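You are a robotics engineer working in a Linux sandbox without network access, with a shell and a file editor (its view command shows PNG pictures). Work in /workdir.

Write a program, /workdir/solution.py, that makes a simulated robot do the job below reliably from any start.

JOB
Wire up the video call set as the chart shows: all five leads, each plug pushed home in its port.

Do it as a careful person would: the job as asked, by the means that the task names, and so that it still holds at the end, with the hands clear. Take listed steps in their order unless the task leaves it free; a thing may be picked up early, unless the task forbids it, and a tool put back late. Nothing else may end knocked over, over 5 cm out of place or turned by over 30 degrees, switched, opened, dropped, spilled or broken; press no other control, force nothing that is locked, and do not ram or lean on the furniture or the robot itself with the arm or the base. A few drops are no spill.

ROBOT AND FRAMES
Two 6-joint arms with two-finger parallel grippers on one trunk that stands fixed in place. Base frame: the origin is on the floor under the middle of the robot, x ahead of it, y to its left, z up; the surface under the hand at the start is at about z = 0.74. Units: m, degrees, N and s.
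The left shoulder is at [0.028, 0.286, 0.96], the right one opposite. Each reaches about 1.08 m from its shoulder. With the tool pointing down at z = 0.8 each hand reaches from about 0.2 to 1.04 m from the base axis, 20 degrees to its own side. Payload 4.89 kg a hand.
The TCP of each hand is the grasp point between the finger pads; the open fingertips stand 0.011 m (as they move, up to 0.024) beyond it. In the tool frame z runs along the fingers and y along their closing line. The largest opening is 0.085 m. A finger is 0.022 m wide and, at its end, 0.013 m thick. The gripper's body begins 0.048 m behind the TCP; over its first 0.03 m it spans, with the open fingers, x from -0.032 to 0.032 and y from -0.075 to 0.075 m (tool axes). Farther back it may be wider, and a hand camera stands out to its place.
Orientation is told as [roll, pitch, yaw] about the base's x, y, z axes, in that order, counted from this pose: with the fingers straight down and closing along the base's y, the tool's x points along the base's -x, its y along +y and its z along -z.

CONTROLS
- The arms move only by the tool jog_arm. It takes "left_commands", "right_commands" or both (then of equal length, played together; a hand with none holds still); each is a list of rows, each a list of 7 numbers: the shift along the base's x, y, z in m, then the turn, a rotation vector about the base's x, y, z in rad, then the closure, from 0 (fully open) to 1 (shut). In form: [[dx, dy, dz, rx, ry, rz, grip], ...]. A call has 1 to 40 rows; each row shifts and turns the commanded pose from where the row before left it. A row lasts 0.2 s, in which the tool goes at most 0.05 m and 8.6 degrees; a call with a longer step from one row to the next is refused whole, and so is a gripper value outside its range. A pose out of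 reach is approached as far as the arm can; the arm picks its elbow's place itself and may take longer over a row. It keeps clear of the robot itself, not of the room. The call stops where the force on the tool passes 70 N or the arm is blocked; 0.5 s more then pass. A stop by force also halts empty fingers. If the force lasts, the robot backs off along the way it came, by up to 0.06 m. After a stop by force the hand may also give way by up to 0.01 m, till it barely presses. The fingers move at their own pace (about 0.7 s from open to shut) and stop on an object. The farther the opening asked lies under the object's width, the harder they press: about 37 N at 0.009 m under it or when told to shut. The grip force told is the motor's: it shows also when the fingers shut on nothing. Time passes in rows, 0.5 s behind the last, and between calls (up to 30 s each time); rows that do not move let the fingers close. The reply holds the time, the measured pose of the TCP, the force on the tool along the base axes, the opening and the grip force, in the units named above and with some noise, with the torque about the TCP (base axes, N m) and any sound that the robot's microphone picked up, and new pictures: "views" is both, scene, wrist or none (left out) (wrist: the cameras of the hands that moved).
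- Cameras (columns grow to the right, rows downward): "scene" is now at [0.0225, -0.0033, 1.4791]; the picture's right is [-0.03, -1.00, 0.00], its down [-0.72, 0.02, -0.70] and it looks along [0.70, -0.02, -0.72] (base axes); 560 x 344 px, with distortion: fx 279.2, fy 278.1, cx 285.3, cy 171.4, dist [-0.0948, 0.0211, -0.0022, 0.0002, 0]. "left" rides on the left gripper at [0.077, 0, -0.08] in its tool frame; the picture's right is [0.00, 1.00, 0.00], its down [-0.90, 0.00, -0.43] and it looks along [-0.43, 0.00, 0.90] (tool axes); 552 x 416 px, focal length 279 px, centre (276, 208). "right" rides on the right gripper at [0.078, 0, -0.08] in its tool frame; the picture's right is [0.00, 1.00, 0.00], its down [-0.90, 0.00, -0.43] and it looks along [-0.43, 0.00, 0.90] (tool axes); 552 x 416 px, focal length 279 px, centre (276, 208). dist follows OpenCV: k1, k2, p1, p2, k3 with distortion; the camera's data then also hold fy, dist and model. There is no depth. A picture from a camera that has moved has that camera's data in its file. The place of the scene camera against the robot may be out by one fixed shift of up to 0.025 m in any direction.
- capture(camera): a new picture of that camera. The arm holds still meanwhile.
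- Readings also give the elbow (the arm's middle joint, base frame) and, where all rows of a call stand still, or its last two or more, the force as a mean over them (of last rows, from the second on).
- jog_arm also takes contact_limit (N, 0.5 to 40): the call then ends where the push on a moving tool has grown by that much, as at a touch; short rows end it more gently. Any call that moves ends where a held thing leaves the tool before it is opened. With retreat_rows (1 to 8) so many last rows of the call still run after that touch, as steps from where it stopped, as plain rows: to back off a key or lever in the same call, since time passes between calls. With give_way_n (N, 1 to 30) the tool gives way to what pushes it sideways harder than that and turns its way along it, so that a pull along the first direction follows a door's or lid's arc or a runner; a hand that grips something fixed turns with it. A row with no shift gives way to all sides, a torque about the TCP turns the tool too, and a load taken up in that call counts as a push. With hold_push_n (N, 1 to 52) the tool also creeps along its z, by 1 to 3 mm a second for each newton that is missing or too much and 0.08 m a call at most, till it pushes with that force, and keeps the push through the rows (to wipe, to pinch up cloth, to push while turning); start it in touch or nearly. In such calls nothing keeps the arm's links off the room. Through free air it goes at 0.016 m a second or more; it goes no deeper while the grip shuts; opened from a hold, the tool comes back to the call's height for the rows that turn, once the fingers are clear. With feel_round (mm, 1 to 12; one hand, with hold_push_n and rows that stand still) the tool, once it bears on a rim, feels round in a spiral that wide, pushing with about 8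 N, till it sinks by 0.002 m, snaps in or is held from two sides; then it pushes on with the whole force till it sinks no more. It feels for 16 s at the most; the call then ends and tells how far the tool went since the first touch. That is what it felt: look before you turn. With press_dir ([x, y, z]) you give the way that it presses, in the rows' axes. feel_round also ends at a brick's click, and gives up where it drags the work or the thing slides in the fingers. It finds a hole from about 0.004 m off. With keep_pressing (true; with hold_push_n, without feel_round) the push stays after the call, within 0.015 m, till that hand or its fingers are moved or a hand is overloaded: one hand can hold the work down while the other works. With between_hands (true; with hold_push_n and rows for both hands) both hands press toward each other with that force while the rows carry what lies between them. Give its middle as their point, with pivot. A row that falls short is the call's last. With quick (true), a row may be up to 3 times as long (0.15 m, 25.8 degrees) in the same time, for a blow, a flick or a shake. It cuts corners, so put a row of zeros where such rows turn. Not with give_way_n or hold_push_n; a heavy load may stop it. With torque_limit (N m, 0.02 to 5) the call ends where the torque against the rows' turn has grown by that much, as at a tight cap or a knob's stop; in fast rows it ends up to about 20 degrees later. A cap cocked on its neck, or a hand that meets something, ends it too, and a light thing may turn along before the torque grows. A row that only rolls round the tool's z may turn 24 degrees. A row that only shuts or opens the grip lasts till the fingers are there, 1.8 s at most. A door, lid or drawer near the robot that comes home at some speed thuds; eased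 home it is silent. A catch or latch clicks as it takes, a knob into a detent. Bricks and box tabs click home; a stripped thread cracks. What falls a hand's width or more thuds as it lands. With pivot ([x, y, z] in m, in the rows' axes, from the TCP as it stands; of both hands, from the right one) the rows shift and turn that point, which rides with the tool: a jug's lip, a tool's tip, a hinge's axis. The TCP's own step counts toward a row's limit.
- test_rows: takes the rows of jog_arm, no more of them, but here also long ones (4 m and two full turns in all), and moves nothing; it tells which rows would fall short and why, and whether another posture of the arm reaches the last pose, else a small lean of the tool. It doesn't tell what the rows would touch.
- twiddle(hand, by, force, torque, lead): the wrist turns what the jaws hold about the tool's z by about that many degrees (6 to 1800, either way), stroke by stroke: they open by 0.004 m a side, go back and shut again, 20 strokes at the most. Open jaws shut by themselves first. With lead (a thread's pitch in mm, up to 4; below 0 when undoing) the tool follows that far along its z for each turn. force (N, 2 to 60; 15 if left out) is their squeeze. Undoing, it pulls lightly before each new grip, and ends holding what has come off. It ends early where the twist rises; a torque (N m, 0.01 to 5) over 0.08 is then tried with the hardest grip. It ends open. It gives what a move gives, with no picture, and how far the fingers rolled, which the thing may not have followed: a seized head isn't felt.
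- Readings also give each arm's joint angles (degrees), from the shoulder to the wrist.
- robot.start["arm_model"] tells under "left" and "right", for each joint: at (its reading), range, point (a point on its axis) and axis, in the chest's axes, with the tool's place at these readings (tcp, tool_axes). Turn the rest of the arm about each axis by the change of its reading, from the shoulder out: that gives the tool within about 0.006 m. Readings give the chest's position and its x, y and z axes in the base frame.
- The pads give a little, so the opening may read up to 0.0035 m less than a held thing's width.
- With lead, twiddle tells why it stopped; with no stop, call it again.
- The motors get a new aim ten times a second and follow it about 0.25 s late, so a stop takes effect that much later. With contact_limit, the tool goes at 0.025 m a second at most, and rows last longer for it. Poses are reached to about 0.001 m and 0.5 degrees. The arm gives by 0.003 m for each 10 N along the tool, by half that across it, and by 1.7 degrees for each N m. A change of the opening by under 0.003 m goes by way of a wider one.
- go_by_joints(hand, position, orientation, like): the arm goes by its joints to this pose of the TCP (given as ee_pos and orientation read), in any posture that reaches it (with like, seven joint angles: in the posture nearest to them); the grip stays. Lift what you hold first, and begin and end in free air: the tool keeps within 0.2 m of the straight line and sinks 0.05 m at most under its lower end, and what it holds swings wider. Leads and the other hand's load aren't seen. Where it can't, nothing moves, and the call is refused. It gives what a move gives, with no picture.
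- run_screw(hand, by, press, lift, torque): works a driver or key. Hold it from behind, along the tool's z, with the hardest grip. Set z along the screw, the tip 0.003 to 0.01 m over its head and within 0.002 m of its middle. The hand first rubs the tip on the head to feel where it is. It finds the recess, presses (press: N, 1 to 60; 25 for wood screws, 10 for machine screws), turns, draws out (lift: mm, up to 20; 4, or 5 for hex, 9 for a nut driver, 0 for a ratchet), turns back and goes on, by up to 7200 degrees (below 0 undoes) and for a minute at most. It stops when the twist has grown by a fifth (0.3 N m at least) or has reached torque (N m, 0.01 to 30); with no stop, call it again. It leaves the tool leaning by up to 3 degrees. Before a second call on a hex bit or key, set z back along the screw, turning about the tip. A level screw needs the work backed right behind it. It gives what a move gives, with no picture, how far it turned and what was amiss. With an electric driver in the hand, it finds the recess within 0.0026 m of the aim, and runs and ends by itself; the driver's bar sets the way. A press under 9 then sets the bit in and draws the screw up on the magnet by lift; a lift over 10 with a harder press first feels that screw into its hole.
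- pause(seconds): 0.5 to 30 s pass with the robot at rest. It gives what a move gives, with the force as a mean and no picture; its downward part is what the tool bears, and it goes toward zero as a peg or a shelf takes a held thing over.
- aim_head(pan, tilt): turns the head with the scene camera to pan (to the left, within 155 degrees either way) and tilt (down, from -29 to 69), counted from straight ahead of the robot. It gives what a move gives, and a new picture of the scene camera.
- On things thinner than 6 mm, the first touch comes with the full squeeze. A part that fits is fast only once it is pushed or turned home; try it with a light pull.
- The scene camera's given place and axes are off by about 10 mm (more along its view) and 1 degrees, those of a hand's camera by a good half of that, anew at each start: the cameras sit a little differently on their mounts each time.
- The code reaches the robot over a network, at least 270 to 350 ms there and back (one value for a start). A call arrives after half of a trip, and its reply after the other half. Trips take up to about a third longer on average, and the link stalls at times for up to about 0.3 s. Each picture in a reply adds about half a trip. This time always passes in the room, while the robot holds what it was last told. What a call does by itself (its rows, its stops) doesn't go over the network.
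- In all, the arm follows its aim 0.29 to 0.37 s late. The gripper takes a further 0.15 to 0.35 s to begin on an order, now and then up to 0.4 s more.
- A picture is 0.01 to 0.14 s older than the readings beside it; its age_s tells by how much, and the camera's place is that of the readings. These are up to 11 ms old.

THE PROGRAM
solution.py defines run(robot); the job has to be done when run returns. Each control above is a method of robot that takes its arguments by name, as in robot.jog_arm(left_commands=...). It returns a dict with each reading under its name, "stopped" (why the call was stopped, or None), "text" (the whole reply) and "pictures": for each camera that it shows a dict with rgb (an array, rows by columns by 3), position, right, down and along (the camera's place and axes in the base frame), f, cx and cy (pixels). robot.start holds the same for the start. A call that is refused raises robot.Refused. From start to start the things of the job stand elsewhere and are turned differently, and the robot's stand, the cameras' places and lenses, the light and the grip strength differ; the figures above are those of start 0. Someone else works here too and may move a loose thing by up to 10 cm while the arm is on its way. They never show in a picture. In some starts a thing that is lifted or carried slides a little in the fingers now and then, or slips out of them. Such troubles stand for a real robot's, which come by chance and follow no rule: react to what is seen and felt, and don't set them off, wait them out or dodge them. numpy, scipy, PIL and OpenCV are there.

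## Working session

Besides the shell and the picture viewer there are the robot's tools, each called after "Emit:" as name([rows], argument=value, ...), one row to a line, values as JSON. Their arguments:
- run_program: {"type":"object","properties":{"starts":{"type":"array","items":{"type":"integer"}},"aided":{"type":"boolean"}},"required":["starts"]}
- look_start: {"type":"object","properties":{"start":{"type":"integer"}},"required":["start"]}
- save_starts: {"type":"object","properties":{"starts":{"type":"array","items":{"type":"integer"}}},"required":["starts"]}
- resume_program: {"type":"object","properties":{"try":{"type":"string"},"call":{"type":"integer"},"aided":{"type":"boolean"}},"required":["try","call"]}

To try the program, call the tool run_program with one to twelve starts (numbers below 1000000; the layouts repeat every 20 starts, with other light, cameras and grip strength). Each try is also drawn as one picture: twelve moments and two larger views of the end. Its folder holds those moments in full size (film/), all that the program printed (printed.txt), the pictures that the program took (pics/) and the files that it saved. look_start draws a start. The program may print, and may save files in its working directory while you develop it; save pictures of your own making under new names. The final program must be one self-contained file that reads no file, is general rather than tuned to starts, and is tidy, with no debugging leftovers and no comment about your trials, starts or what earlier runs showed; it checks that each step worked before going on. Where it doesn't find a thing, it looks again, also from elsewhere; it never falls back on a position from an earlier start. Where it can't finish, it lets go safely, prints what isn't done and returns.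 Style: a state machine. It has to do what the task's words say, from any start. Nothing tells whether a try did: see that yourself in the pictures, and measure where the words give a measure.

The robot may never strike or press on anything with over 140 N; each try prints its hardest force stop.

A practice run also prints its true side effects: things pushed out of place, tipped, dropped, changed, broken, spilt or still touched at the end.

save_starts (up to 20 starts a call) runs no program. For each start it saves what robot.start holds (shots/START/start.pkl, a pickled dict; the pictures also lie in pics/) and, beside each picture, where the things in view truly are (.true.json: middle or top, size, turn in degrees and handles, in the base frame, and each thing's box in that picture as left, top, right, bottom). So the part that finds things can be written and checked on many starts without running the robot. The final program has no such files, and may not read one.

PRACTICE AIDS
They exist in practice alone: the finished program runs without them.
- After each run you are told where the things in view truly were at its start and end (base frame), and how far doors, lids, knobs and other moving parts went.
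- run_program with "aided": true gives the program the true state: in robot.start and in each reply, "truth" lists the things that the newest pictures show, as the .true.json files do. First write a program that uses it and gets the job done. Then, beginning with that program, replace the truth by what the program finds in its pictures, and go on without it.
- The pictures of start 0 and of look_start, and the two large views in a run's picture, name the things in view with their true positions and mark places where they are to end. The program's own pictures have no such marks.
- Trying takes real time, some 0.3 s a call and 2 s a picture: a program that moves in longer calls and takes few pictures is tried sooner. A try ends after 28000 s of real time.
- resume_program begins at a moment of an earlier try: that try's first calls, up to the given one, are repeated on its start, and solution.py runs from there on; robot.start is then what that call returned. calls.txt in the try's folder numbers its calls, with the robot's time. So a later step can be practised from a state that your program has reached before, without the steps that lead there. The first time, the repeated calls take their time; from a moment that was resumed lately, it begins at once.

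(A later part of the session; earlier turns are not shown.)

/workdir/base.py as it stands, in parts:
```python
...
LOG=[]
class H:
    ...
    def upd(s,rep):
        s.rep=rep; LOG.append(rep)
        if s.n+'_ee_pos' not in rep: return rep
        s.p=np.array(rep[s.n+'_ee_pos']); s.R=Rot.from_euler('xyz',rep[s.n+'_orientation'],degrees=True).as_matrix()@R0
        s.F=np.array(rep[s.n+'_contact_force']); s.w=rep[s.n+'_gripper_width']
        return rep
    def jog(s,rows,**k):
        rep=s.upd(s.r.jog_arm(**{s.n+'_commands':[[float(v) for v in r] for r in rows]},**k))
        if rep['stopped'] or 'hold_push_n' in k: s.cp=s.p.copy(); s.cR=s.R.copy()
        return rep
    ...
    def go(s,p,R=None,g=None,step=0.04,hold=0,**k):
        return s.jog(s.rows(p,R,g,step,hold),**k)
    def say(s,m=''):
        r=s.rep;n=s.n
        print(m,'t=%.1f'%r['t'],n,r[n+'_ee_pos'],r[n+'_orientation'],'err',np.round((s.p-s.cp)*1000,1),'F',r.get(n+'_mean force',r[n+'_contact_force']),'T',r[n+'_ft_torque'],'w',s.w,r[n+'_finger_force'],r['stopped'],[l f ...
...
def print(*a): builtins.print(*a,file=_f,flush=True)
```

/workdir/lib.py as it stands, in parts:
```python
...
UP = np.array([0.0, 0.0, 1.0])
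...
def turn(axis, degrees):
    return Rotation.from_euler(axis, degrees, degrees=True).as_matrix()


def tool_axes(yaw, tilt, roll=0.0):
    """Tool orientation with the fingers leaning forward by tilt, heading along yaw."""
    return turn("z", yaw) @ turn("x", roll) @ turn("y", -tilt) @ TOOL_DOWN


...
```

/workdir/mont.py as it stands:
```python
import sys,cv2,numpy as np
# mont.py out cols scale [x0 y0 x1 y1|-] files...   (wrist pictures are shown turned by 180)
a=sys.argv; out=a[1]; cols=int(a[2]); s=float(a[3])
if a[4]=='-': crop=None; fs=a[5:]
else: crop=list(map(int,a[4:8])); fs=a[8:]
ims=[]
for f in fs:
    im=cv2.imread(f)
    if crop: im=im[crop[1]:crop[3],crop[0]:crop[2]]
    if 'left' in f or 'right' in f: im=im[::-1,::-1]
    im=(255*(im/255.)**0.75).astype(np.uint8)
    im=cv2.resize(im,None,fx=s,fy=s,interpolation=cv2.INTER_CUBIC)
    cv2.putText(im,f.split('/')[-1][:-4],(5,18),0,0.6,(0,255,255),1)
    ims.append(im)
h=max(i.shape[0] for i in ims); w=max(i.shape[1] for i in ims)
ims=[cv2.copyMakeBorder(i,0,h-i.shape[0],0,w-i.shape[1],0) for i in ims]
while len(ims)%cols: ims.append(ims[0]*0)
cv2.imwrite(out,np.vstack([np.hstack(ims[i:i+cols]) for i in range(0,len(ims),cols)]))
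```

View /workdir/v/a.png

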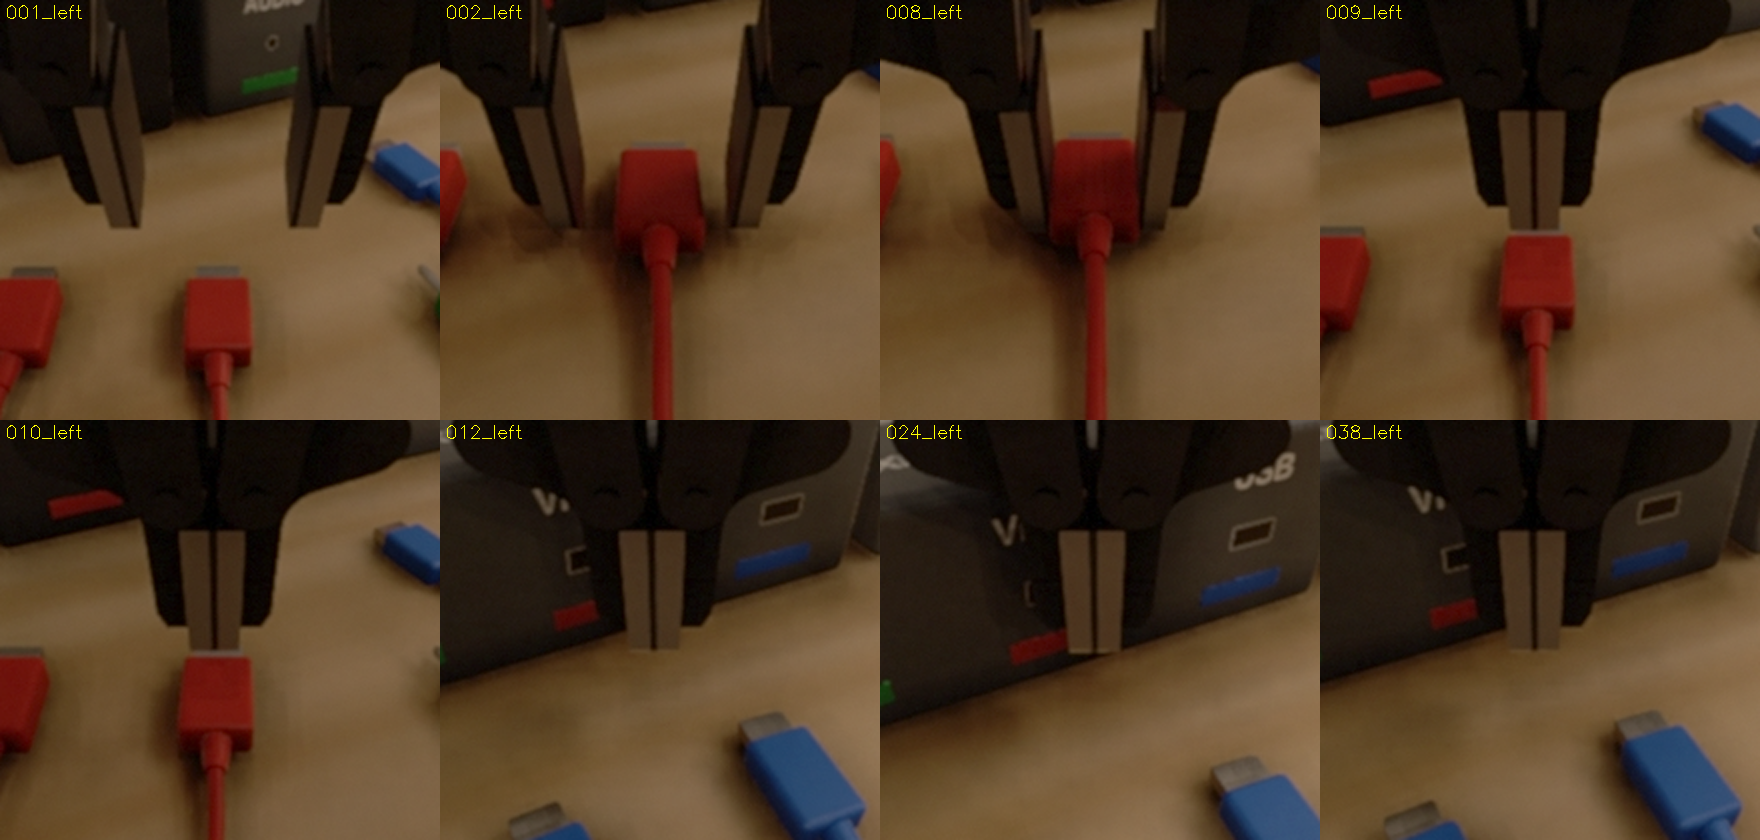

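```bash
cd /workdir; cat lib.py base.py > solution.py; cat >> solution.py <<'E'
def run(robot):
    L=H(robot,'left'); G=lambda w:1-w/0.085
    tilt=15
    def tcp(tip,yaw): return np.array(tip)-tool_axes(yaw,tilt)[:,2]*0.0235
    c=np.array([0.748,0.176,0.74]); yaw=-26; a=turn('z',yaw)[:,0]
    tip=c-a*0.0015+UP*0.00285
    L.go(tcp(tip+UP*0.05,yaw),tool_axes(yaw,tilt),g=G(0.034),hold=2); L.say('above')
    for dz,g,step in [(0.8,1,0.03),(0.8,1,0.03),(0.8,1,0.003),(0.0,1,0.01),(0.0,G(0.011),0.01),(0.0,G(0.015),0.01),(2,1,0.01)]:
        print(dz,g,step)
        L.go(tcp(tip+UP*dz*0.001,yaw),step=0.01,hold=1); 
        L.go(L.cp,g=g,hold=3); L.say('shut')
        L.go(L.cp+UP*0.03,step=step,hold=2,views='wrist'); L.say('lift')
        if L.w>0.01: L.go(tcp(tip+UP*dz*0.001,yaw),step=0.01,hold=1)
        L.go(L.cp,g=G(0.034),hold=2); 
    pickle.dump(LOG,open('log.pkl','wb'))
E
```

```text
(no output)
```

Emit:
run_program(starts=[0])

```text
start 0: the program ran to its end; ended at 80 s after 36 calls; force stops 0; side effects: none; picture: runs/007_start0/film.png
truly, at the start (base frame, m): green lead middle [0.584, 0.083, 0.742]; green plug middle [0.715, 0.106, 0.745], turned -93.0 degrees; green plug middle [0.713, 0.032, 0.745], turned -103.0 degrees; red lead middle [0.645, 0.259, 0.742]; red plug middle [0.774, 0.23, 0.745], turned -116.0 degrees; red plug middle [0.748, 0.176, 0.745], turned -116.0 degrees; blue lead middle [0.659, 0.049, 0.743]; blue plug middle [0.787, 0.072, 0.745], turned -89.0 degrees; blue plug middle [0.79, 0.012, 0.745], turned -95.0 degrees; yellow lead middle [0.574, -0.235, 0.743]; yellow plug middle [0.703, -0.19, 0.746], turned -84.0 degrees; yellow plug middle [0.705, -0.25, 0.746], turned -78.0 degrees; white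 lead middle [0.679, -0.209, 0.742]; white plug middle [0.802, -0.165, 0.746], turned -84.0 degrees; white plug middle [0.812, -0.224, 0.746], turned -83.0 degrees; orange drive middle [0.61, -0.54, 0.748], turned -87.0 degrees
truly, at the end (base frame, m): green lead middle [0.584, 0.083, 0.742]; green plug middle [0.715, 0.106, 0.745], turned -93.0 degrees; green plug middle [0.713, 0.032, 0.745], turned -103.0 degrees; red lead middle [0.645, 0.259, 0.742]; red plug middle [0.774, 0.23, 0.745], turned -116.0 degrees; red plug middle [0.749, 0.176, 0.745], turned -116.0 degrees; blue lead middle [0.659, 0.049, 0.743]; blue plug middle [0.787, 0.072, 0.745], turned -89.0 degrees; blue plug middle [0.79, 0.012, 0.745], turned -95.0 degrees; yellow lead middle [0.574, -0.235, 0.743]; yellow plug middle [0.703, -0.19, 0.746], turned -84.0 degrees; yellow plug middle [0.705, -0.25, 0.746], turned -78.0 degrees; white lead middle [0.679, -0.209, 0.742]; white plug middle [0.802, -0.165, 0.746], turned -84.0 degrees; white plug middle [0.812, -0.224, 0.746], turned -83.0 degrees; power supply middle [0.67, 0.4, 0.781], turned 0.0 degrees
```

```bash
cd /workdir; D=$(ls -d runs/*_start0 | tail -1); cat $D/dbg.txt; python3 mont.py v/a.png 4 2 206 196 346 346 $(ls $D/pics/*_left.png | tail -n +2)
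```

```text
above t=2.9 left [0.7415, 0.1796, 0.8135] [-0.1, -15.0, -26.2] err [ 0.3  0.3 -2. ] F [0.93, -0.33, -0.2] T [0.01, -0.01, 0.0] w 0.0341 0.0 None []
0.8 1 0.03
shut t=7.7 left [0.7404, 0.1796, 0.7661] [0.0, -15.0, -26.2] err [-0.8  0.3 -0.2] F [-0.15, 0.19, 1.14] T [0.02, 0.0, 0.03] w 0.0199 36.8 None []
lift t=9.6 left [0.7407, 0.1787, 0.7955] [-0.1, -15.0, -26.2] err [-0.5 -0.6 -0.8] F [-0.08, -0.02, -0.27] T [0.01, 0.02, 0.01] w 0.0199 37.0 None []
0.8 1 0.03
shut t=18.0 left [0.7425, 0.1793, 0.7661] [0.0, -15.1, -26.2] err [ 1.3 -0.  -0.2] F [-0.01, -0.21, 1.14] T [0.02, -0.05, -0.01] w 0.0201 37.2 None []
lift t=19.9 left [0.7409, 0.1795, 0.7945] [-0.1, -15.0, -26.2] err [-0.3  0.2 -1.8] F [-0.24, 0.03, -0.22] T [0.01, 0.0, -0.01] w 0.0201 36.9 None []
0.8 1 0.003
shut t=28.1 left [0.7428, 0.1791, 0.7672] [0.0, -15.1, -26.2] err [ 1.6 -0.2  0.9] F [0.12, 0.24, 0.14] T [-0.02, 0.0, -0.02] w 0.02 36.9 None []
lift t=31.7 left [0.7422, 0.1795, 0.7953] [0.0, -15.1, -26.2] err [ 1.   0.2 -1. ] F [-0.2, -0.12, -0.11] T [-0.02, 0.03, 0.03] w 0.02 36.2 None []
0.0 1 0.01
shut t=39.9 left [0.7413, 0.1793, 0.7655] [0.0, -15.1, -26.2] err [ 0.1 -0.  -0. ] F [-0.18, 0.05, 3.35] T [-0.03, 0.0, -0.02] w 0.0202 36.8 None []
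lift t=42.2 left [0.7403, 0.1808, 0.7958] [0.0, -15.0, -26.2] err [-0.9  1.5  0.3] F [-0.05, -0.11, 0.03] T [0.02, -0.01, -0.04] w 0.0202 36.6 None []
0.0 0.8705882352941177 0.01
shut t=50.8 left [0.7412, 0.1792, 0.7664] [0.0, -14.8, -26.2] err [ 0.  -0.1  0.9] F [-1.81, 0.16, 3.59] T [0.02, 0.03, 0.0] w 0.0199 36.8 None []
lift t=53.0 left [0.742, 0.1789, 0.7954] [0.0, -14.9, -26.2] err [ 0.8 -0.4 -0.1] F [0.05, 0.14, -0.22] T [-0.02, 0.02, 0.0] w 0.0199 36.9 None []
0.0 0.8235294117647058 0.01
shut t=61.8 left [0.7418, 0.1792, 0.767] [0.0, -14.8, -26.3] err [ 0.6 -0.1  1.5] F [-0.26, -0.06, 3.0] T [0.01, 0.01, -0.03] w 0.0201 17.1 None []
lift t=64.1 left [0.7408, 0.1787, 0.7947] [0.0, -14.8, -26.3] err [-0.4 -0.6 -0.8] F [0.16, -0.28, -0.12] T [0.03, -0.01, 0.0] w 0.0201 17.1 None []
2 1 0.01
shut t=72.8 left [0.7424, 0.1794, 0.7675] [0.0, -14.8, -26.3] err [ 1.2  0.1 -0. ] F [0.01, 0.03, 0.15] T [-0.01, -0.02, 0.0] w 0.0201 36.5 None []
lift t=75.1 left [0.7423, 0.1797, 0.7964] [0.0, -14.8, -26.3] err [ 1.1  0.4 -1.1] F [-0.05, -0.13, -0.21] T [0.0, 0.02, -0.01] w 0.0201 36.5 None []
```

View /workdir/v/a.png

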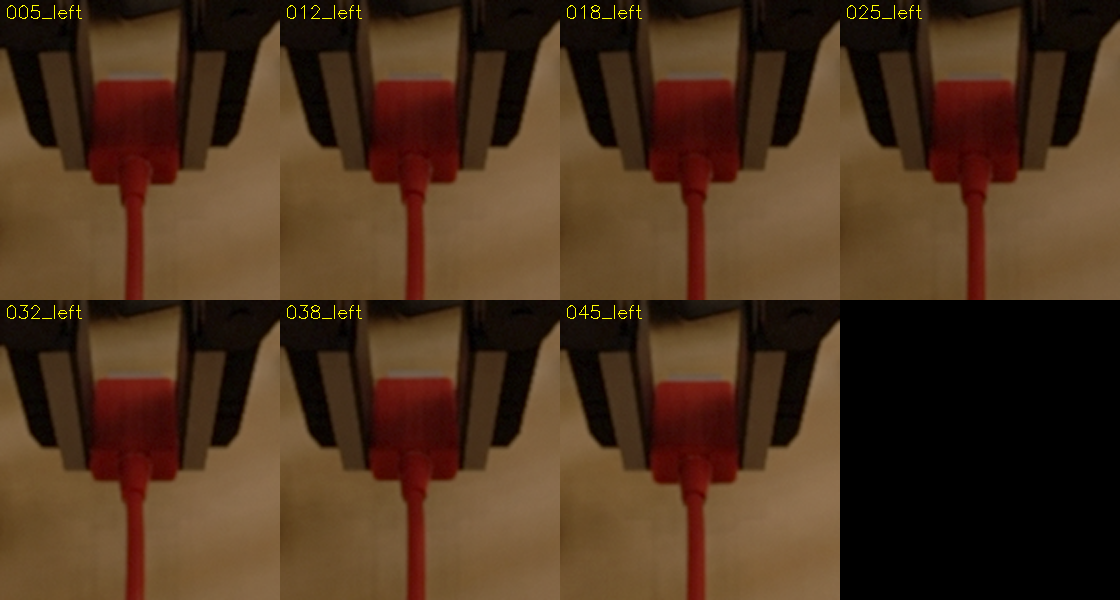

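```bash
cd /workdir; cat lib.py base.py > solution.py; cat >> solution.py <<'E'
def run(robot):
    L=H(robot,'left'); G=lambda w:1-w/0.085
    tilt=15
    def tcp(tip,yaw): return np.array(tip)-tool_axes(yaw,tilt)[:,2]*0.0235
    c=np.array([0.748,0.176,0.74]); yaw=-26; a=turn('z',yaw)[:,0]
    tip=c-a*0.0015+UP*0.00285
    L.go(tcp(tip+UP*0.05,yaw),tool_axes(yaw,tilt),g=G(0.034),hold=2); L.say('above')
    for k in range(3):
        L.go(tcp(tip+UP*0.0008,yaw),step=0.01,hold=1); 
        L.go(L.cp,g=1,hold=3); L.say('shut')
        L.go(L.cp+UP*0.03,hold=2); L.say('lift')
        if L.w>0.01: break
        L.go(L.cp,g=G(0.034),hold=2); 
    port=np.array([0.8635,0.0312,0.77])
    off=np.array([-0.017,0,-0.00525+0.00285+0.0008])
    home=tcp(port+off,0)
    L.go(home+[-0.03,0,0.01],tool_axes(0,tilt),step=0.02,hold=2,views='wrist'); L.say('near')
    L.go(home+[-0.013,0,0],hold=2,views='wrist'); L.say('pre'); print('home',home)
    for k in range(10):
        L.go(home+[-0.011+0.002*k,0,0],hold=2,step=0.001); L.say('in %d'%k)
        if L.F[0]<-16: break
    L.go(L.cp,hold=2,views='wrist'); L.say('end')
    for k in range(10):
        L.go(L.cp+[-0.002,0,0],hold=2,step=0.001); L.say('out %d'%k)
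    L.go(home+[-0.013,0,0],hold=2,views='wrist'); L.say('pre')
    pickle.dump(LOG,open('log.pkl','wb'))
E
```

```text
(no output)
```

Emit:
run_program(starts=[0])

```text
start 0: the program ran to its end; ended at 52 s after 24 calls; force stops 0; side effects: vs red lead b is still touched; picture: runs/008_start0/film.png
truly, at the start (base frame, m): green lead middle [0.584, 0.083, 0.742]; green plug middle [0.715, 0.106, 0.745], turned -93.0 degrees; green plug middle [0.713, 0.032, 0.745], turned -103.0 degrees; red lead middle [0.645, 0.259, 0.742]; red plug middle [0.774, 0.23, 0.745], turned -116.0 degrees; red plug middle [0.748, 0.176, 0.745], turned -116.0 degrees; blue lead middle [0.659, 0.049, 0.743]; blue plug middle [0.787, 0.072, 0.745], turned -89.0 degrees; blue plug middle [0.79, 0.012, 0.745], turned -95.0 degrees; yellow lead middle [0.574, -0.235, 0.743]; yellow plug middle [0.703, -0.19, 0.746], turned -84.0 degrees; yellow plug middle [0.705, -0.25, 0.746], turned -78.0 degrees; white lead middle [0.679, -0.209, 0.742]; white plug middle [0.802, -0.165, 0.746], turned -84.0 degrees; white plug middle [0.812, -0.224, 0.746], turned -83.0 degrees; orange drive middle [0.61, -0.54, 0.748], turned -87.0 degrees
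truly, at the end (base frame, m): green lead middle [0.584, 0.083, 0.742]; green plug middle [0.715, 0.106, 0.745], turned -93.0 degrees; green plug middle [0.713, 0.032, 0.745], turned -103.0 degrees; red lead middle [0.692, 0.099, 0.749]; red plug middle [0.783, 0.229, 0.745], turned -56.0 degrees; red plug middle [0.834, 0.031, 0.77], turned -90.0 degrees; blue lead middle [0.659, 0.049, 0.743]; blue plug middle [0.787, 0.072, 0.745], turned -89.0 degrees; blue plug middle [0.79, 0.012, 0.745], turned -95.0 degrees; yellow lead middle [0.574, -0.235, 0.743]; yellow plug middle [0.703, -0.19, 0.746], turned -84.0 degrees; yellow plug middle [0.705, -0.25, 0.746], turned -78.0 degrees; white lead middle [0.679, -0.209, 0.742]; white plug middle [0.802, -0.165, 0.746], turned -84.0 degrees; white plug middle [0.812, -0.224, 0.746], turned -83.0 degrees; wiring chart middle [1.057, -0.115, 0.883], turned -90.0 degrees
```

```bash
cd /workdir; D=$(ls -d runs/*_start0 | tail -1); cat $D/dbg.txt; python3 mont.py v/a.png 4 3 206 196 346 366 $(ls $D/pics/*_left.png | tail -n +2)
```

```text
above t=2.9 left [0.7415, 0.1796, 0.8135] [-0.1, -15.0, -26.2] err [ 0.3  0.3 -2. ] F [0.93, -0.33, -0.2] T [0.01, -0.01, 0.0] w 0.0341 0.0 None []
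shut t=7.7 left [0.7404, 0.1796, 0.7661] [0.0, -15.0, -26.2] err [-0.8  0.3 -0.2] F [-0.15, 0.19, 1.14] T [0.02, 0.0, 0.03] w 0.0199 36.8 None []
lift t=9.4 left [0.7413, 0.1788, 0.7954] [-0.1, -15.0, -26.2] err [ 0.1 -0.5 -0.9] F [-0.18, -0.01, -0.22] T [0.01, 0.02, 0.01] w 0.0199 37.0 None []
near t=12.7 left [0.8099, 0.0302, 0.7993] [0.0, -15.0, 0.0] err [-0.5 -1.  -1.8] F [0.21, 0.09, -0.33] T [-0.01, 0.0, 0.0] w 0.0199 37.0 None []
pre t=14.6 left [0.8276, 0.031, 0.7898] [0.0, -15.0, 0.0] err [ 0.2 -0.2 -1.3] F [0.43, 0.29, 0.24] T [0.0, -0.02, 0.0] w 0.0199 36.8 None []
home [0.84041775 0.0312     0.79109926]
in 0 t=16.9 left [0.8299, 0.0317, 0.7899] [0.0, -15.0, 0.0] err [ 0.5  0.5 -1.2] F [0.19, 0.09, -0.19] T [0.04, -0.02, -0.02] w 0.0199 37.2 None []
in 1 t=19.0 left [0.8314, 0.0305, 0.7898] [0.0, -15.0, 0.0] err [-0.  -0.7 -1.3] F [-0.31, -0.05, -0.13] T [-0.02, 0.01, 0.0] w 0.0199 36.7 None []
in 2 t=21.1 left [0.8335, 0.0304, 0.7908] [0.0, -15.0, 0.0] err [ 0.1 -0.8 -0.3] F [0.02, 0.3, -0.22] T [0.03, 0.04, 0.0] w 0.0199 36.9 None []
in 3 t=23.2 left [0.8338, 0.0301, 0.7907] [0.0, -14.6, -0.2] err [-1.6 -1.1 -0.4] F [-6.02, 0.84, 0.74] T [0.0, 0.13, -0.03] w 0.0199 36.9 None []
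in 4 t=25.3 left [0.8347, 0.0304, 0.7897] [0.0, -14.3, -0.4] err [-2.7 -0.8 -1.4] F [-11.96, 0.18, 0.99] T [0.0, 0.21, -0.08] w 0.0199 36.9 None []
in 5 t=27.4 left [0.8349, 0.0301, 0.7892] [0.0, -13.9, -0.2] err [-4.5 -1.1 -1.9] F [-18.67, 0.99, 1.92] T [0.01, 0.33, -0.11] w 0.0199 36.9 None []
end t=29.1 left [0.8344, 0.0295, 0.7883] [0.1, -13.8, -0.2] err [-5.  -1.7 -2.8] F [-18.38, 0.47, 0.3] T [0.01, 0.33, -0.07] w 0.0199 36.7 None []
out 0 t=31.4 left [0.8342, 0.0294, 0.7882] [-0.1, -14.1, -0.2] err [-3.2 -1.8 -2.9] F [-12.27, -0.1, -0.81] T [0.0, 0.22, -0.08] w 0.0199 36.8 None []
out 1 t=33.4 left [0.8339, 0.0297, 0.7882] [-0.1, -14.4, -0.3] err [-1.5 -1.5 -2.9] F [-5.96, -1.08, -0.54] T [-0.03, 0.17, -0.06] w 0.0199 36.5 None []
out 2 t=35.5 left [0.836, 0.0304, 0.7894] [0.0, -14.7, -0.1] err [ 2.6 -0.8 -1.7] F [-3.17, -0.59, -0.63] T [0.01, 0.07, -0.04] w 0.0199 36.6 None []
out 3 t=37.6 left [0.833, 0.0313, 0.7902] [-0.1, -14.9, 0.0] err [ 1.6  0.1 -0.9] F [0.07, 0.16, -0.2] T [0.0, -0.02, 0.0] w 0.0199 36.9 None []
out 4 t=39.7 left [0.8298, 0.0307, 0.7901] [-0.1, -14.9, 0.0] err [ 0.4 -0.5 -1. ] F [0.07, -0.06, -0.11] T [0.0, 0.0, 0.0] w 0.0199 36.1 None []
out 5 t=41.8 left [0.8283, 0.0304, 0.7903] [-0.1, -14.9, 0.0] err [ 0.9 -0.8 -0.8] F [0.17, -0.03, -0.08] T [0.01, 0.04, -0.02] w 0.0199 36.3 None []
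out 6 t=43.9 left [0.825, 0.0297, 0.7904] [-0.1, -14.9, 0.0] err [-0.4 -1.5 -0.7] F [0.18, -0.05, -0.35] T [0.01, -0.01, 0.02] w 0.0199 37.0 None []
out 7 t=46.0 left [0.824, 0.0303, 0.7899] [-0.1, -14.9, 0.0] err [ 0.6 -0.9 -1.2] F [-0.27, 0.17, -0.06] T [0.01, 0.02, 0.01] w 0.0199 36.9 None []
out 8 t=48.2 left [0.8223, 0.0296, 0.7892] [-0.1, -14.9, 0.0] err [ 0.9 -1.6 -1.9] F [0.11, -0.06, -0.04] T [0.03, -0.04, 0.01] w 0.0199 36.9 None []
out 9 t=50.3 left [0.8194, 0.0306, 0.7895] [-0.1, -14.9, 0.0] err [-0.  -0.6 -1.6] F [0.11, 0.11, -0.14] T [0.0, -0.02, 0.0] w 0.0199 36.6 None []
pre t=52.0 left [0.8276, 0.0306, 0.7905] [-0.1, -14.9, 0.0] err [ 0.2 -0.6 -0.6] F [0.36, -0.08, -0.14] T [0.02, 0.03, 0.0] w 0.0199 36.3 None []
```

View /workdir/v/a.png

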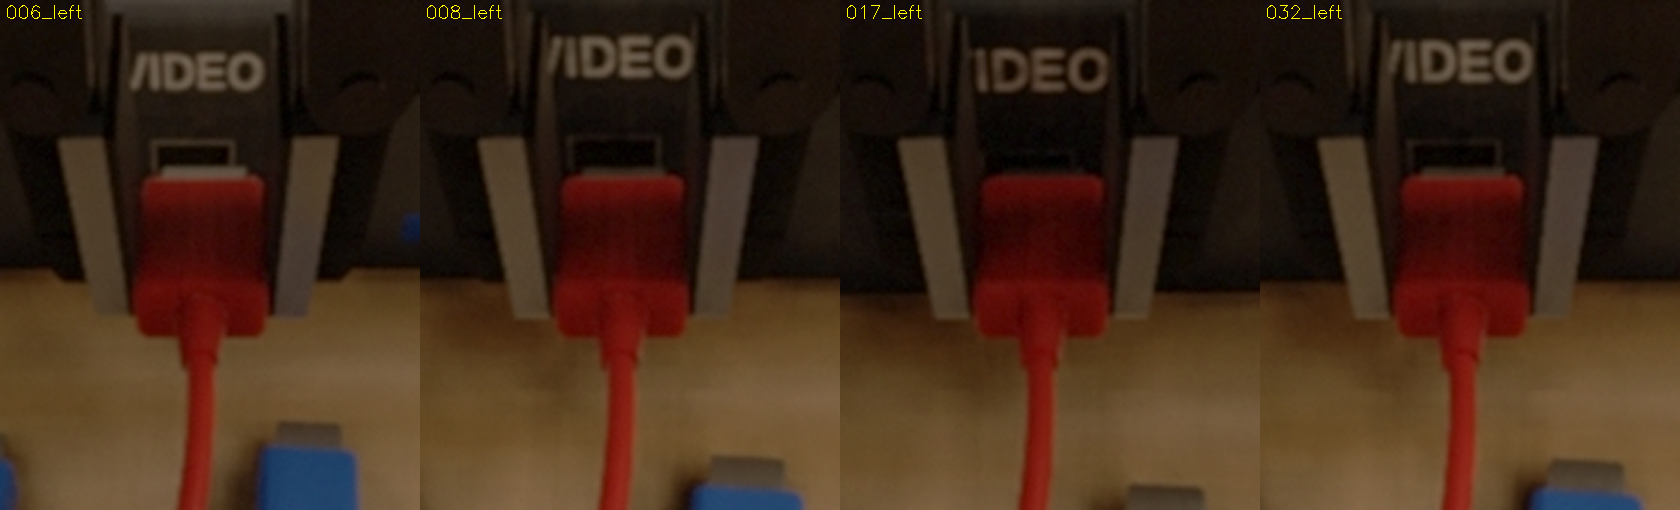

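```bash
cd /workdir; cat lib.py base.py > solution.py; cat >> solution.py <<'E'
def run(robot):
    L=H(robot,'left'); L.g=1
    home=np.array([0.84041775,0.0312,0.79109926]); L.cp=home+[-0.013,0,0]; L.cR=tool_axes(0,15)
    home=home+[0.002,0.0015,0]
    def probe(dy,dz):
        o=np.array([0,dy,dz])*1e-3
        L.go(home+o+[-0.014,0,0],step=0.004,hold=1)
        L.go(home+o+[-0.003,0,0],step=0.002,hold=3); L.say('probe %.1f %.1f'%(dy,dz))
        L.go(home+o+[-0.014,0,0],step=0.004,hold=1)
    for dy in (-1.5,-1,-.5,0,.5,1,1.5): probe(dy,0)
    for dz in (-1.5,-1,-.5,.5,1,1.5): probe(0,dz)
    L.go(home+[-0.014,0,0],hold=2,views='wrist'); L.say('pre')
    for k in range(12):
        L.go(home+[-0.008+0.002*k,0,0],hold=2,step=0.001); L.say('in %d'%k)
        if L.F[0]<-22: break
    L.go(L.cp,hold=2,views='wrist'); L.say('end')
    for k in range(12):
        L.go(L.cp+[-0.002,0,0],hold=2,step=0.001); L.say('out %d'%k)
    pickle.dump(LOG,open('log.pkl','wb'))
E
```

```text
(no output)
```

Emit:
resume_program(try="008_start0", call=6)

```text
start 0: the program ran to its end; ended at 147 s after 63 calls; force stops 0; side effects: vs red lead b is still touched; picture: runs/009_start0/film.png
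truly, at the start (base frame, m): green lead middle [0.584, 0.083, 0.742]; green plug middle [0.715, 0.106, 0.745], turned -93.0 degrees; green plug middle [0.713, 0.032, 0.745], turned -103.0 degrees; red lead middle [0.645, 0.259, 0.742]; red plug middle [0.774, 0.23, 0.745], turned -116.0 degrees; red plug middle [0.748, 0.176, 0.745], turned -116.0 degrees; blue lead middle [0.659, 0.049, 0.743]; blue plug middle [0.787, 0.072, 0.745], turned -89.0 degrees; blue plug middle [0.79, 0.012, 0.745], turned -95.0 degrees; yellow lead middle [0.574, -0.235, 0.743]; yellow plug middle [0.703, -0.19, 0.746], turned -84.0 degrees; yellow plug middle [0.705, -0.25, 0.746], turned -78.0 degrees; white lead middle [0.679, -0.209, 0.742]; white plug middle [0.802, -0.165, 0.746], turned -84.0 degrees; white plug middle [0.812, -0.224, 0.746], turned -83.0 degrees; orange drive middle [0.61, -0.54, 0.748], turned -87.0 degrees
truly, at the end (base frame, m): green lead middle [0.584, 0.083, 0.742]; green plug middle [0.715, 0.106, 0.745], turned -93.0 degrees; red lead middle [0.692, 0.093, 0.75]; red plug middle [0.783, 0.228, 0.745], turned -50.0 degrees; red plug middle [0.832, 0.032, 0.77], turned -90.0 degrees; blue lead middle [0.659, 0.049, 0.743]; blue plug middle [0.787, 0.072, 0.745], turned -89.0 degrees; blue plug middle [0.79, 0.012, 0.745], turned -95.0 degrees; yellow lead middle [0.574, -0.235, 0.743]; yellow plug middle [0.703, -0.19, 0.746], turned -84.0 degrees; yellow plug middle [0.705, -0.25, 0.746], turned -78.0 degrees; white lead middle [0.679, -0.209, 0.742]; white plug middle [0.802, -0.165, 0.746], turned -84.0 degrees; white plug middle [0.812, -0.224, 0.746], turned -83.0 degrees; wiring chart middle [1.057, -0.115, 0.883], turned -90.0 degrees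; orange drive middle [0.61, -0.54, 0.748], turned -87.0 degrees
```

```bash
cd /workdir; D=$(ls -d runs/*_start0* | tail -1); echo $D; cat $D/dbg.txt | sed 's/left //; s/None \[\]//'
```

```text
runs/009_start0
probe -1.5 0.0 t=18.6 [0.8344, 0.0303, 0.7905] [0.1, -13.9, -0.3] err [-5.  -0.9 -0.6] F [-17.11, 1.05, 1.25] T [0.0, 0.36, -0.11] w 0.0201 36.6 
probe -1.0 0.0 t=24.9 [0.8367, 0.032, 0.7915] [0.1, -14.5, 0.0] err [-2.7  0.3  0.4] F [-7.78, 2.32, 1.73] T [0.05, 0.12, 0.05] w 0.0201 37.2 
probe -0.5 0.0 t=31.1 [0.837, 0.0324, 0.7904] [0.1, -14.6, -0.1] err [-2.4  0.2 -0.7] F [-7.1, 1.83, 1.55] T [0.05, 0.09, 0.04] w 0.0201 36.9 
probe 0.0 0.0 t=37.3 [0.837, 0.0327, 0.7911] [0.1, -14.5, 0.1] err [-2.4  0.   0. ] F [-6.36, 1.01, 1.72] T [-0.01, 0.04, 0.04] w 0.0201 36.8 
probe 0.5 0.0 t=43.5 [0.836, 0.0322, 0.7897] [0.0, -14.5, -0.2] err [-3.4 -1.  -1.4] F [-5.71, -0.75, 1.64] T [-0.02, 0.05, 0.01] w 0.0201 36.9 
probe 1.0 0.0 t=49.9 [0.8369, 0.0321, 0.7913] [0.0, -14.8, -0.1] err [-2.5 -1.6  0.2] F [-6.06, 0.13, 2.67] T [-0.01, 0.02, -0.03] w 0.0201 36.4 
probe 1.5 0.0 t=56.1 [0.836, 0.0328, 0.7902] [-0.1, -14.5, -0.1] err [-3.4 -1.4 -0.9] F [-6.01, -0.45, 1.9] T [-0.02, 0.05, -0.02] w 0.0201 36.7 
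probe 0.0 -1.5 t=62.5 [0.836, 0.0312, 0.7901] [0.0, -14.8, 0.0] err [-3.4 -1.5  0.5] F [-5.63, 0.79, 2.71] T [0.04, 0.0, 0.0] w 0.0201 36.5 
probe 0.0 -1.0 t=68.8 [0.8363, 0.0321, 0.7912] [-0.1, -14.6, -0.1] err [-3.1 -0.6  1.1] F [-4.75, -0.51, 1.58] T [-0.01, 0.0, 0.0] w 0.0201 37.0 
probe 0.0 -0.5 t=75.2 [0.8352, 0.0315, 0.7907] [0.0, -14.8, 0.0] err [-4.2 -1.2  0.1] F [-3.39, 0.22, 1.29] T [0.05, 0.01, 0.05] w 0.0201 37.2 
probe 0.0 0.5 t=81.5 [0.8355, 0.0336, 0.79] [0.0, -14.6, 0.0] err [-3.9  0.9 -1.6] F [-3.12, 0.18, -1.18] T [0.01, 0.1, -0.04] w 0.0201 37.0 
probe 0.0 1.0 t=87.7 [0.8355, 0.0337, 0.7907] [0.0, -14.7, 0.0] err [-3.9  1.  -1.4] F [-2.69, 0.11, -1.67] T [0.02, 0.09, -0.02] w 0.0201 36.9 
probe 0.0 1.5 t=94.0 [0.8357, 0.0313, 0.7915] [0.0, -14.6, 0.0] err [-3.7 -1.4 -1.1] F [-2.66, 0.02, -0.9] T [0.05, 0.08, 0.0] w 0.0201 37.1 
pre t=97.6 [0.8245, 0.0327, 0.7906] [0.0, -14.9, 0.0] err [-3.9  0.  -0.5] F [0.04, -0.23, 0.04] T [0.0, -0.02, 0.02] w 0.0201 36.5 
in 0 t=100.7 [0.8315, 0.0329, 0.7895] [0.0, -14.9, 0.0] err [-2.9  0.2 -1.6] F [0.07, -0.13, -0.2] T [0.0, 0.0, -0.02] w 0.0201 36.5 
in 1 t=102.8 [0.8323, 0.032, 0.7905] [0.0, -14.9, 0.0] err [-4.1 -0.7 -0.6] F [0.17, -0.04, -0.41] T [0.0, 0.0, 0.03] w 0.0201 36.8 
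in 2 t=104.9 [0.8346, 0.0323, 0.7909] [0.0, -14.8, 0.0] err [-3.8 -0.4 -0.2] F [-2.28, 0.0, 0.36] T [0.01, 0.03, 0.0] w 0.0201 36.6 
in 3 t=107.0 [0.8356, 0.0311, 0.7913] [0.0, -14.6, 0.0] err [-4.8 -1.6  0.2] F [-5.71, 0.75, 0.45] T [0.04, 0.1, 0.0] w 0.0201 36.8 
in 4 t=109.1 [0.8374, 0.0322, 0.7913] [0.1, -14.6, 0.0] err [-5.  -0.5  0.2] F [-8.74, 1.58, 1.6] T [0.03, 0.11, 0.02] w 0.0201 36.5 
in 5 t=111.2 [0.8385, 0.0317, 0.7924] [0.2, -14.4, 0.1] err [-5.9 -1.   1.3] F [-11.37, 2.22, 2.39] T [0.03, 0.16, 0.06] w 0.0201 37.0 
in 6 t=113.3 [0.8406, 0.0304, 0.7912] [0.2, -14.5, 0.1] err [-5.8 -2.3  0.1] F [-9.56, 1.79, 1.66] T [0.03, 0.16, 0.06] w 0.0201 36.7 
in 7 t=115.3 [0.8434, 0.0322, 0.7908] [0.2, -14.4, 0.1] err [-5.  -0.5 -0.3] F [-11.93, 2.47, 1.69] T [0.06, 0.17, 0.08] w 0.0201 37.1 
in 8 t=117.4 [0.8435, 0.0322, 0.7909] [0.3, -14.3, 0.0] err [-6.9 -0.5 -0.2] F [-17.53, 3.67, 2.89] T [0.05, 0.23, 0.1] w 0.0201 36.6 
in 9 t=119.5 [0.8436, 0.0321, 0.791] [0.3, -14.0, 0.0] err [-8.8 -0.6 -0.1] F [-23.26, 4.82, 4.07] T [0.1, 0.29, 0.06] w 0.0201 37.1 
end t=121.2 [0.8436, 0.0321, 0.791] [0.3, -14.0, 0.0] err [-8.8 -0.6 -0.1] F [-23.64, 4.75, 4.16] T [0.08, 0.3, 0.12] w 0.0201 36.1 
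out 0 t=123.5 [0.8435, 0.0322, 0.7909] [0.2, -14.2, 0.0] err [-6.9 -0.5 -0.2] F [-18.4, 3.48, 3.13] T [0.05, 0.25, 0.11] w 0.0201 36.6 
out 1 t=125.6 [0.8434, 0.0322, 0.7907] [0.1, -14.5, 0.0] err [-5.  -0.5 -0.4] F [-11.82, 2.42, 1.56] T [0.09, 0.14, 0.03] w 0.0201 36.5 
out 2 t=127.8 [0.8434, 0.0323, 0.7907] [0.0, -14.7, 0.0] err [-3.  -0.4 -0.4] F [-4.33, 0.63, -0.64] T [0.01, 0.05, -0.01] w 0.0201 36.4 
out 3 t=129.8 [0.8432, 0.0323, 0.7905] [0.0, -15.0, 0.0] err [-1.2 -0.4 -0.6] F [2.07, -0.49, -1.14] T [0.01, -0.03, -0.03] w 0.0201 36.3 
out 4 t=132.0 [0.8431, 0.0324, 0.7904] [-0.1, -15.3, 0.0] err [ 0.7 -0.3 -0.7] F [8.18, -1.51, -2.56] T [0.02, -0.11, -0.04] w 0.0201 36.7 
out 5 t=134.1 [0.8419, 0.0324, 0.7913] [-0.1, -15.3, 0.0] err [ 1.5 -0.3  0.2] F [8.7, -1.53, -2.08] T [0.0, -0.13, 0.01] w 0.0201 36.8 
out 6 t=136.2 [0.8359, 0.0324, 0.7894] [0.0, -15.1, 0.0] err [-2.5 -0.3 -1.7] F [5.16, -1.32, -0.47] T [-0.01, -0.09, -0.04] w 0.0201 36.9 
out 7 t=138.3 [0.8334, 0.0325, 0.7908] [0.0, -14.9, -0.1] err [-3.  -0.2 -0.3] F [-0.25, -0.34, -0.08] T [0.03, 0.0, -0.03] w 0.0201 37.0 None ['heard: pop']
out 8 t=140.4 [0.8306, 0.0324, 0.7914] [0.0, -14.9, -0.1] err [-3.8 -0.3  0.3] F [-0.18, 0.18, -0.12] T [0.0, -0.01, 0.03] w 0.0201 37.1 
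out 9 t=142.5 [0.8293, 0.032, 0.7911] [0.0, -14.9, -0.1] err [-3.1 -0.7  0. ] F [-0.07, 0.1, -0.46] T [-0.01, -0.02, -0.02] w 0.0201 36.6 
out 10 t=144.6 [0.827, 0.0315, 0.7901] [0.0, -14.9, -0.1] err [-3.4 -1.2 -1. ] F [-0.1, -0.26, -0.11] T [0.0, 0.01, 0.01] w 0.0201 37.2 
out 11 t=146.7 [0.8257, 0.0326, 0.7906] [0.0, -14.9, -0.1] err [-2.7 -0.1 -0.5] F [-0.35, -0.24, -0.35] T [0.0, 0.02, 0.01] w 0.0201 36.6 
```

```bash
cd /workdir; cat lib.py base.py > solution.py; cat >> solution.py <<'E'
def run(robot):
    L=H(robot,'left'); L.g=1
    home=np.array([0.84041775,0.0312,0.79109926]); L.cp=home+[-0.013,0,0]; L.cR=tool_axes(0,15)
    home=home+[0.003,0.0012,0]
    for dy,dz,mode in [(0,0,'hp'),(0,0,'cl'),(0,0,'fr'),(2.5,1.5,'fr'),(-2,-3,'fr')]:
        print(dy,dz,mode)
        o=np.array([0,dy,dz])*1e-3
        L.go(home+o+[-0.012,0,0],tool_axes(0,15),step=0.004,hold=2); L.say('pre')
        if mode=='fr': L.jog([[0,0,0,0,0,0,1]]*3,hold_push_n=18,feel_round=5,press_dir=[1,0,0])
        if mode=='hp': L.jog([[0,0,0,0,0,0,1]]*8,hold_push_n=18,press_dir=[1,0,0])
        if mode=='cl': L.go(home+o+[0.008,0,0],step=0.002,contact_limit=18)
        L.say('in')
        L.upd(robot.pause(seconds=0.5)); L.say('pause')
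        L.go(L.cp+[-0.0015,0,0],hold=2); L.say('back')
        L.go(L.cp+[-0.018,0,0],step=0.003,hold=2,views='wrist'); L.say('out')
        L.cp=L.p.copy(); L.cR=L.R.copy()
    pickle.dump(LOG,open('log.pkl','wb'))
E
```

```text
(no output)
```

Emit:
resume_program(try="008_start0", call=6)

```text
start 0: the program ran to its end; ended at 82 s after 25 calls; force stops 0; side effects: vs red lead b is still touched; picture: runs/010_start0/film.png
truly, at the start (base frame, m): green lead middle [0.584, 0.083, 0.742]; green plug middle [0.715, 0.106, 0.745], turned -93.0 degrees; green plug middle [0.713, 0.032, 0.745], turned -103.0 degrees; red lead middle [0.645, 0.259, 0.742]; red plug middle [0.774, 0.23, 0.745], turned -116.0 degrees; red plug middle [0.748, 0.176, 0.745], turned -116.0 degrees; blue lead middle [0.659, 0.049, 0.743]; blue plug middle [0.787, 0.072, 0.745], turned -89.0 degrees; blue plug middle [0.79, 0.012, 0.745], turned -95.0 degrees; yellow lead middle [0.574, -0.235, 0.743]; yellow plug middle [0.703, -0.19, 0.746], turned -84.0 degrees; yellow plug middle [0.705, -0.25, 0.746], turned -78.0 degrees; white lead middle [0.679, -0.209, 0.742]; white plug middle [0.802, -0.165, 0.746], turned -84.0 degrees; white plug middle [0.812, -0.224, 0.746], turned -83.0 degrees; orange drive middle [0.61, -0.54, 0.748], turned -87.0 degrees
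truly, at the end (base frame, m): green lead middle [0.584, 0.083, 0.742]; green plug middle [0.715, 0.106, 0.745], turned -93.0 degrees; green plug middle [0.713, 0.032, 0.745], turned -103.0 degrees; red lead middle [0.692, 0.092, 0.75]; red plug middle [0.783, 0.228, 0.745], turned -49.0 degrees; red plug middle [0.83, 0.032, 0.771], turned -90.0 degrees; blue lead middle [0.659, 0.049, 0.743]; blue plug middle [0.787, 0.072, 0.745], turned -89.0 degrees; blue plug middle [0.79, 0.012, 0.745], turned -95.0 degrees; yellow lead middle [0.574, -0.235, 0.743]; yellow plug middle [0.703, -0.19, 0.746], turned -84.0 degrees; yellow plug middle [0.705, -0.25, 0.746], turned -78.0 degrees; white lead middle [0.679, -0.209, 0.742]; white plug middle [0.802, -0.165, 0.746], turned -84.0 degrees; white plug middle [0.812, -0.224, 0.746], turned -83.0 degrees; wiring chart middle [1.057, -0.115, 0.883], turned -90.0 degrees
```

```bash
cd /workdir; D=$(ls -d runs/*_start0* | tail -1); echo $D; cat $D/dbg.txt | sed 's/left //; s/None \[\]//'
```

```text
runs/010_start0
0 0 hp
pre t=16.2 [0.8313, 0.0314, 0.7902] [0.0, -15.0, 0.0] err [-0.1 -1.  -0.9] F [0.2, -0.15, -0.1] T [0.02, 0.01, -0.04] w 0.0201 36.9 
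in t=18.9 [0.843, 0.0324, 0.7921] [0.3, -14.3, 0.1] err [0. 0. 0.] F [-9.49, 2.0, 2.48] T [0.05, 0.18, 0.11] w 0.0201 37.0 None ['heard: snap']
pause t=20.3 [0.843, 0.0324, 0.792] [0.3, -14.3, 0.1] err [ 0.   0.  -0.1] F [-14.09, 3.27, 3.21] T [0.06, 0.18, 0.06] w 0.0201 36.5 
back t=22.0 [0.8429, 0.0324, 0.7919] [0.2, -14.7, 0.1] err [ 1.4  0.  -0.2] F [-7.14, 1.54, 2.08] T [0.06, 0.05, 0.01] w 0.0201 36.8 
out t=24.8 [0.8278, 0.0322, 0.7914] [0.2, -14.9, -0.1] err [ 4.3 -0.2 -0.7] F [0.11, 0.07, -0.19] T [0.01, -0.01, -0.01] w 0.0201 36.6 None ['heard: pop']
0 0 cl
pre t=26.7 [0.8304, 0.0334, 0.7894] [-0.4, -14.8, 0.0] err [-1.   1.  -1.7] F [0.2, 0.03, -0.05] T [-0.03, -0.02, 0.0] w 0.0201 37.5 
in t=30.0 [0.8427, 0.0319, 0.791] [-0.2, -14.7, 0.1] err [0. 0. 0.] F [-0.3, 1.0, 1.3] T [-0.01, -0.01, 0.05] w 0.0201 37.3 stopped in row 11 (left hand): the force on the tool changed by as much as was asked; the commanded pose now lies on the row's line, as far along as the tool got ['heard: snap', "stopped in row 11 (left hand): the force on the tool changed by as much as was asked; the commanded pose now lies on the row's line, as far along as the tool got"]
pause t=31.4 [0.8425, 0.0319, 0.7908] [-0.1, -15.1, 0.3] err [-0.2  0.  -0.2] F [-2.44, 0.75, 2.39] T [0.01, 0.0, 0.01] w 0.0201 35.9 
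back t=33.1 [0.8424, 0.0319, 0.7906] [-0.2, -15.5, 0.2] err [ 1.2  0.  -0.4] F [2.33, -0.18, 1.97] T [0.05, -0.08, -0.03] w 0.0201 36.5 
out t=36.0 [0.8246, 0.0316, 0.7902] [-0.2, -15.2, 0.1] err [ 1.4 -0.3 -0.8] F [-0.12, -0.11, 0.01] T [0.04, 0.02, -0.02] w 0.0201 36.8 None ['heard: pop']
0 0 fr
pre t=38.2 [0.8294, 0.0325, 0.7902] [-0.2, -14.6, 0.2] err [-2.   0.1 -0.9] F [-0.05, -0.04, -0.2] T [-0.01, -0.01, -0.04] w 0.0201 37.0 
in t=42.9 [0.8433, 0.0323, 0.7925] [-0.5, -11.6, -0.1] err [0. 0. 0.] F [-6.6, -0.01, 1.07] T [-0.02, -0.06, 0.07] w 0.0201 36.8 stopped in row 3 (left hand): it sank and bears again, or is held from two sides; the commanded pose is now the measured one ['the left tool went since the first touch: [0.0074, -0.0005, 0.0013]', 'heard: snap', 'stopped in row 3 (left hand): it sank and bears again, or is held from two sides; the commanded pose is now the measured one']
pause t=44.3 [0.8433, 0.0323, 0.7925] [-0.2, -11.6, -0.1] err [0. 0. 0.] F [-0.65, -0.07, 0.08] T [-0.01, -0.03, 0.01] w 0.0201 37.0 
back t=46.0 [0.8432, 0.0323, 0.7924] [-0.4, -11.9, -0.1] err [ 1.4  0.  -0.1] F [2.52, -0.45, -0.91] T [-0.03, -0.07, 0.05] w 0.0201 37.7 
out t=48.9 [0.8244, 0.0328, 0.7916] [-0.4, -11.6, 0.0] err [ 0.6  0.5 -0.9] F [-0.14, -0.32, 0.17] T [0.02, -0.01, -0.01] w 0.0201 37.2 None ['heard: pop']
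2.5 1.5 fr
pre t=51.0 [0.8307, 0.0339, 0.7921] [0.1, -15.1, -0.2] err [-0.7 -1.  -0.5] F [0.28, 0.07, -0.17] T [-0.01, -0.01, -0.01] w 0.0201 36.9 
in t=58.7 [0.8426, 0.0332, 0.792] [0.0, -11.9, 0.1] err [0. 0. 0.] F [-7.48, 0.13, 0.48] T [0.01, -0.04, 0.03] w 0.0201 37.1 stopped in row 3 (left hand): it sank and bears again, or is held from two sides; the commanded pose is now the measured one ['the left tool went since the first touch: [0.0096, -0.0022, -0.0007]', 'heard: snap', 'stopped in row 3 (left hand): it sank and bears again, or is held from two sides; the commanded pose is now the measured one']
pause t=60.1 [0.8426, 0.0331, 0.7919] [0.0, -11.9, 0.1] err [ 0.  -0.1 -0.1] F [-0.98, -0.01, 0.13] T [-0.03, -0.06, 0.01] w 0.0201 37.1 
back t=61.8 [0.8425, 0.0332, 0.7918] [0.0, -12.3, 0.0] err [ 1.4  0.  -0.2] F [2.28, -0.16, 1.08] T [-0.02, -0.14, 0.03] w 0.0201 36.3 
out t=64.7 [0.8247, 0.0328, 0.7914] [-0.1, -11.8, 0.0] err [ 1.6 -0.4 -0.6] F [-0.36, -0.01, -0.31] T [0.01, -0.01, 0.01] w 0.0201 37.3 None ['heard: pop']
-2 -3 fr
pre t=66.8 [0.8316, 0.0293, 0.7874] [-0.1, -15.0, 0.0] err [ 0.2 -1.1 -0.7] F [0.03, 0.22, -0.07] T [0.0, -0.02, 0.02] w 0.0201 36.9 
in t=75.2 [0.8446, 0.0311, 0.7921] [2.5, -11.2, -0.3] err [0. 0. 0.] F [-8.25, 1.71, 1.04] T [-0.07, -0.01, -0.04] w 0.0201 36.6 stopped in row 3 (left hand): it sank and bears again, or is held from two sides; the commanded pose is now the measured one ['the left tool went since the first touch: [0.0099, 0.0021, 0.0034]', 'heard: snap', 'stopped in row 3 (left hand): it sank and bears again, or is held from two sides; the commanded pose is now the measured one']
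pause t=76.7 [0.8446, 0.0311, 0.7921] [2.5, -11.5, -0.3] err [0. 0. 0.] F [-0.89, 0.09, 0.04] T [-0.01, -0.08, -0.02] w 0.0201 36.9 
back t=78.4 [0.8444, 0.0311, 0.792] [2.5, -11.6, -0.4] err [ 1.3  0.  -0.1] F [2.49, -0.17, 1.23] T [-0.06, -0.1, -0.08] w 0.0201 36.8 
out t=81.3 [0.8234, 0.0306, 0.7912] [2.6, -11.3, -0.3] err [-1.7 -0.5 -0.9] F [0.14, 0.28, -0.19] T [0.04, 0.0, 0.0] w 0.0201 37.0 None ['heard: pop']
```

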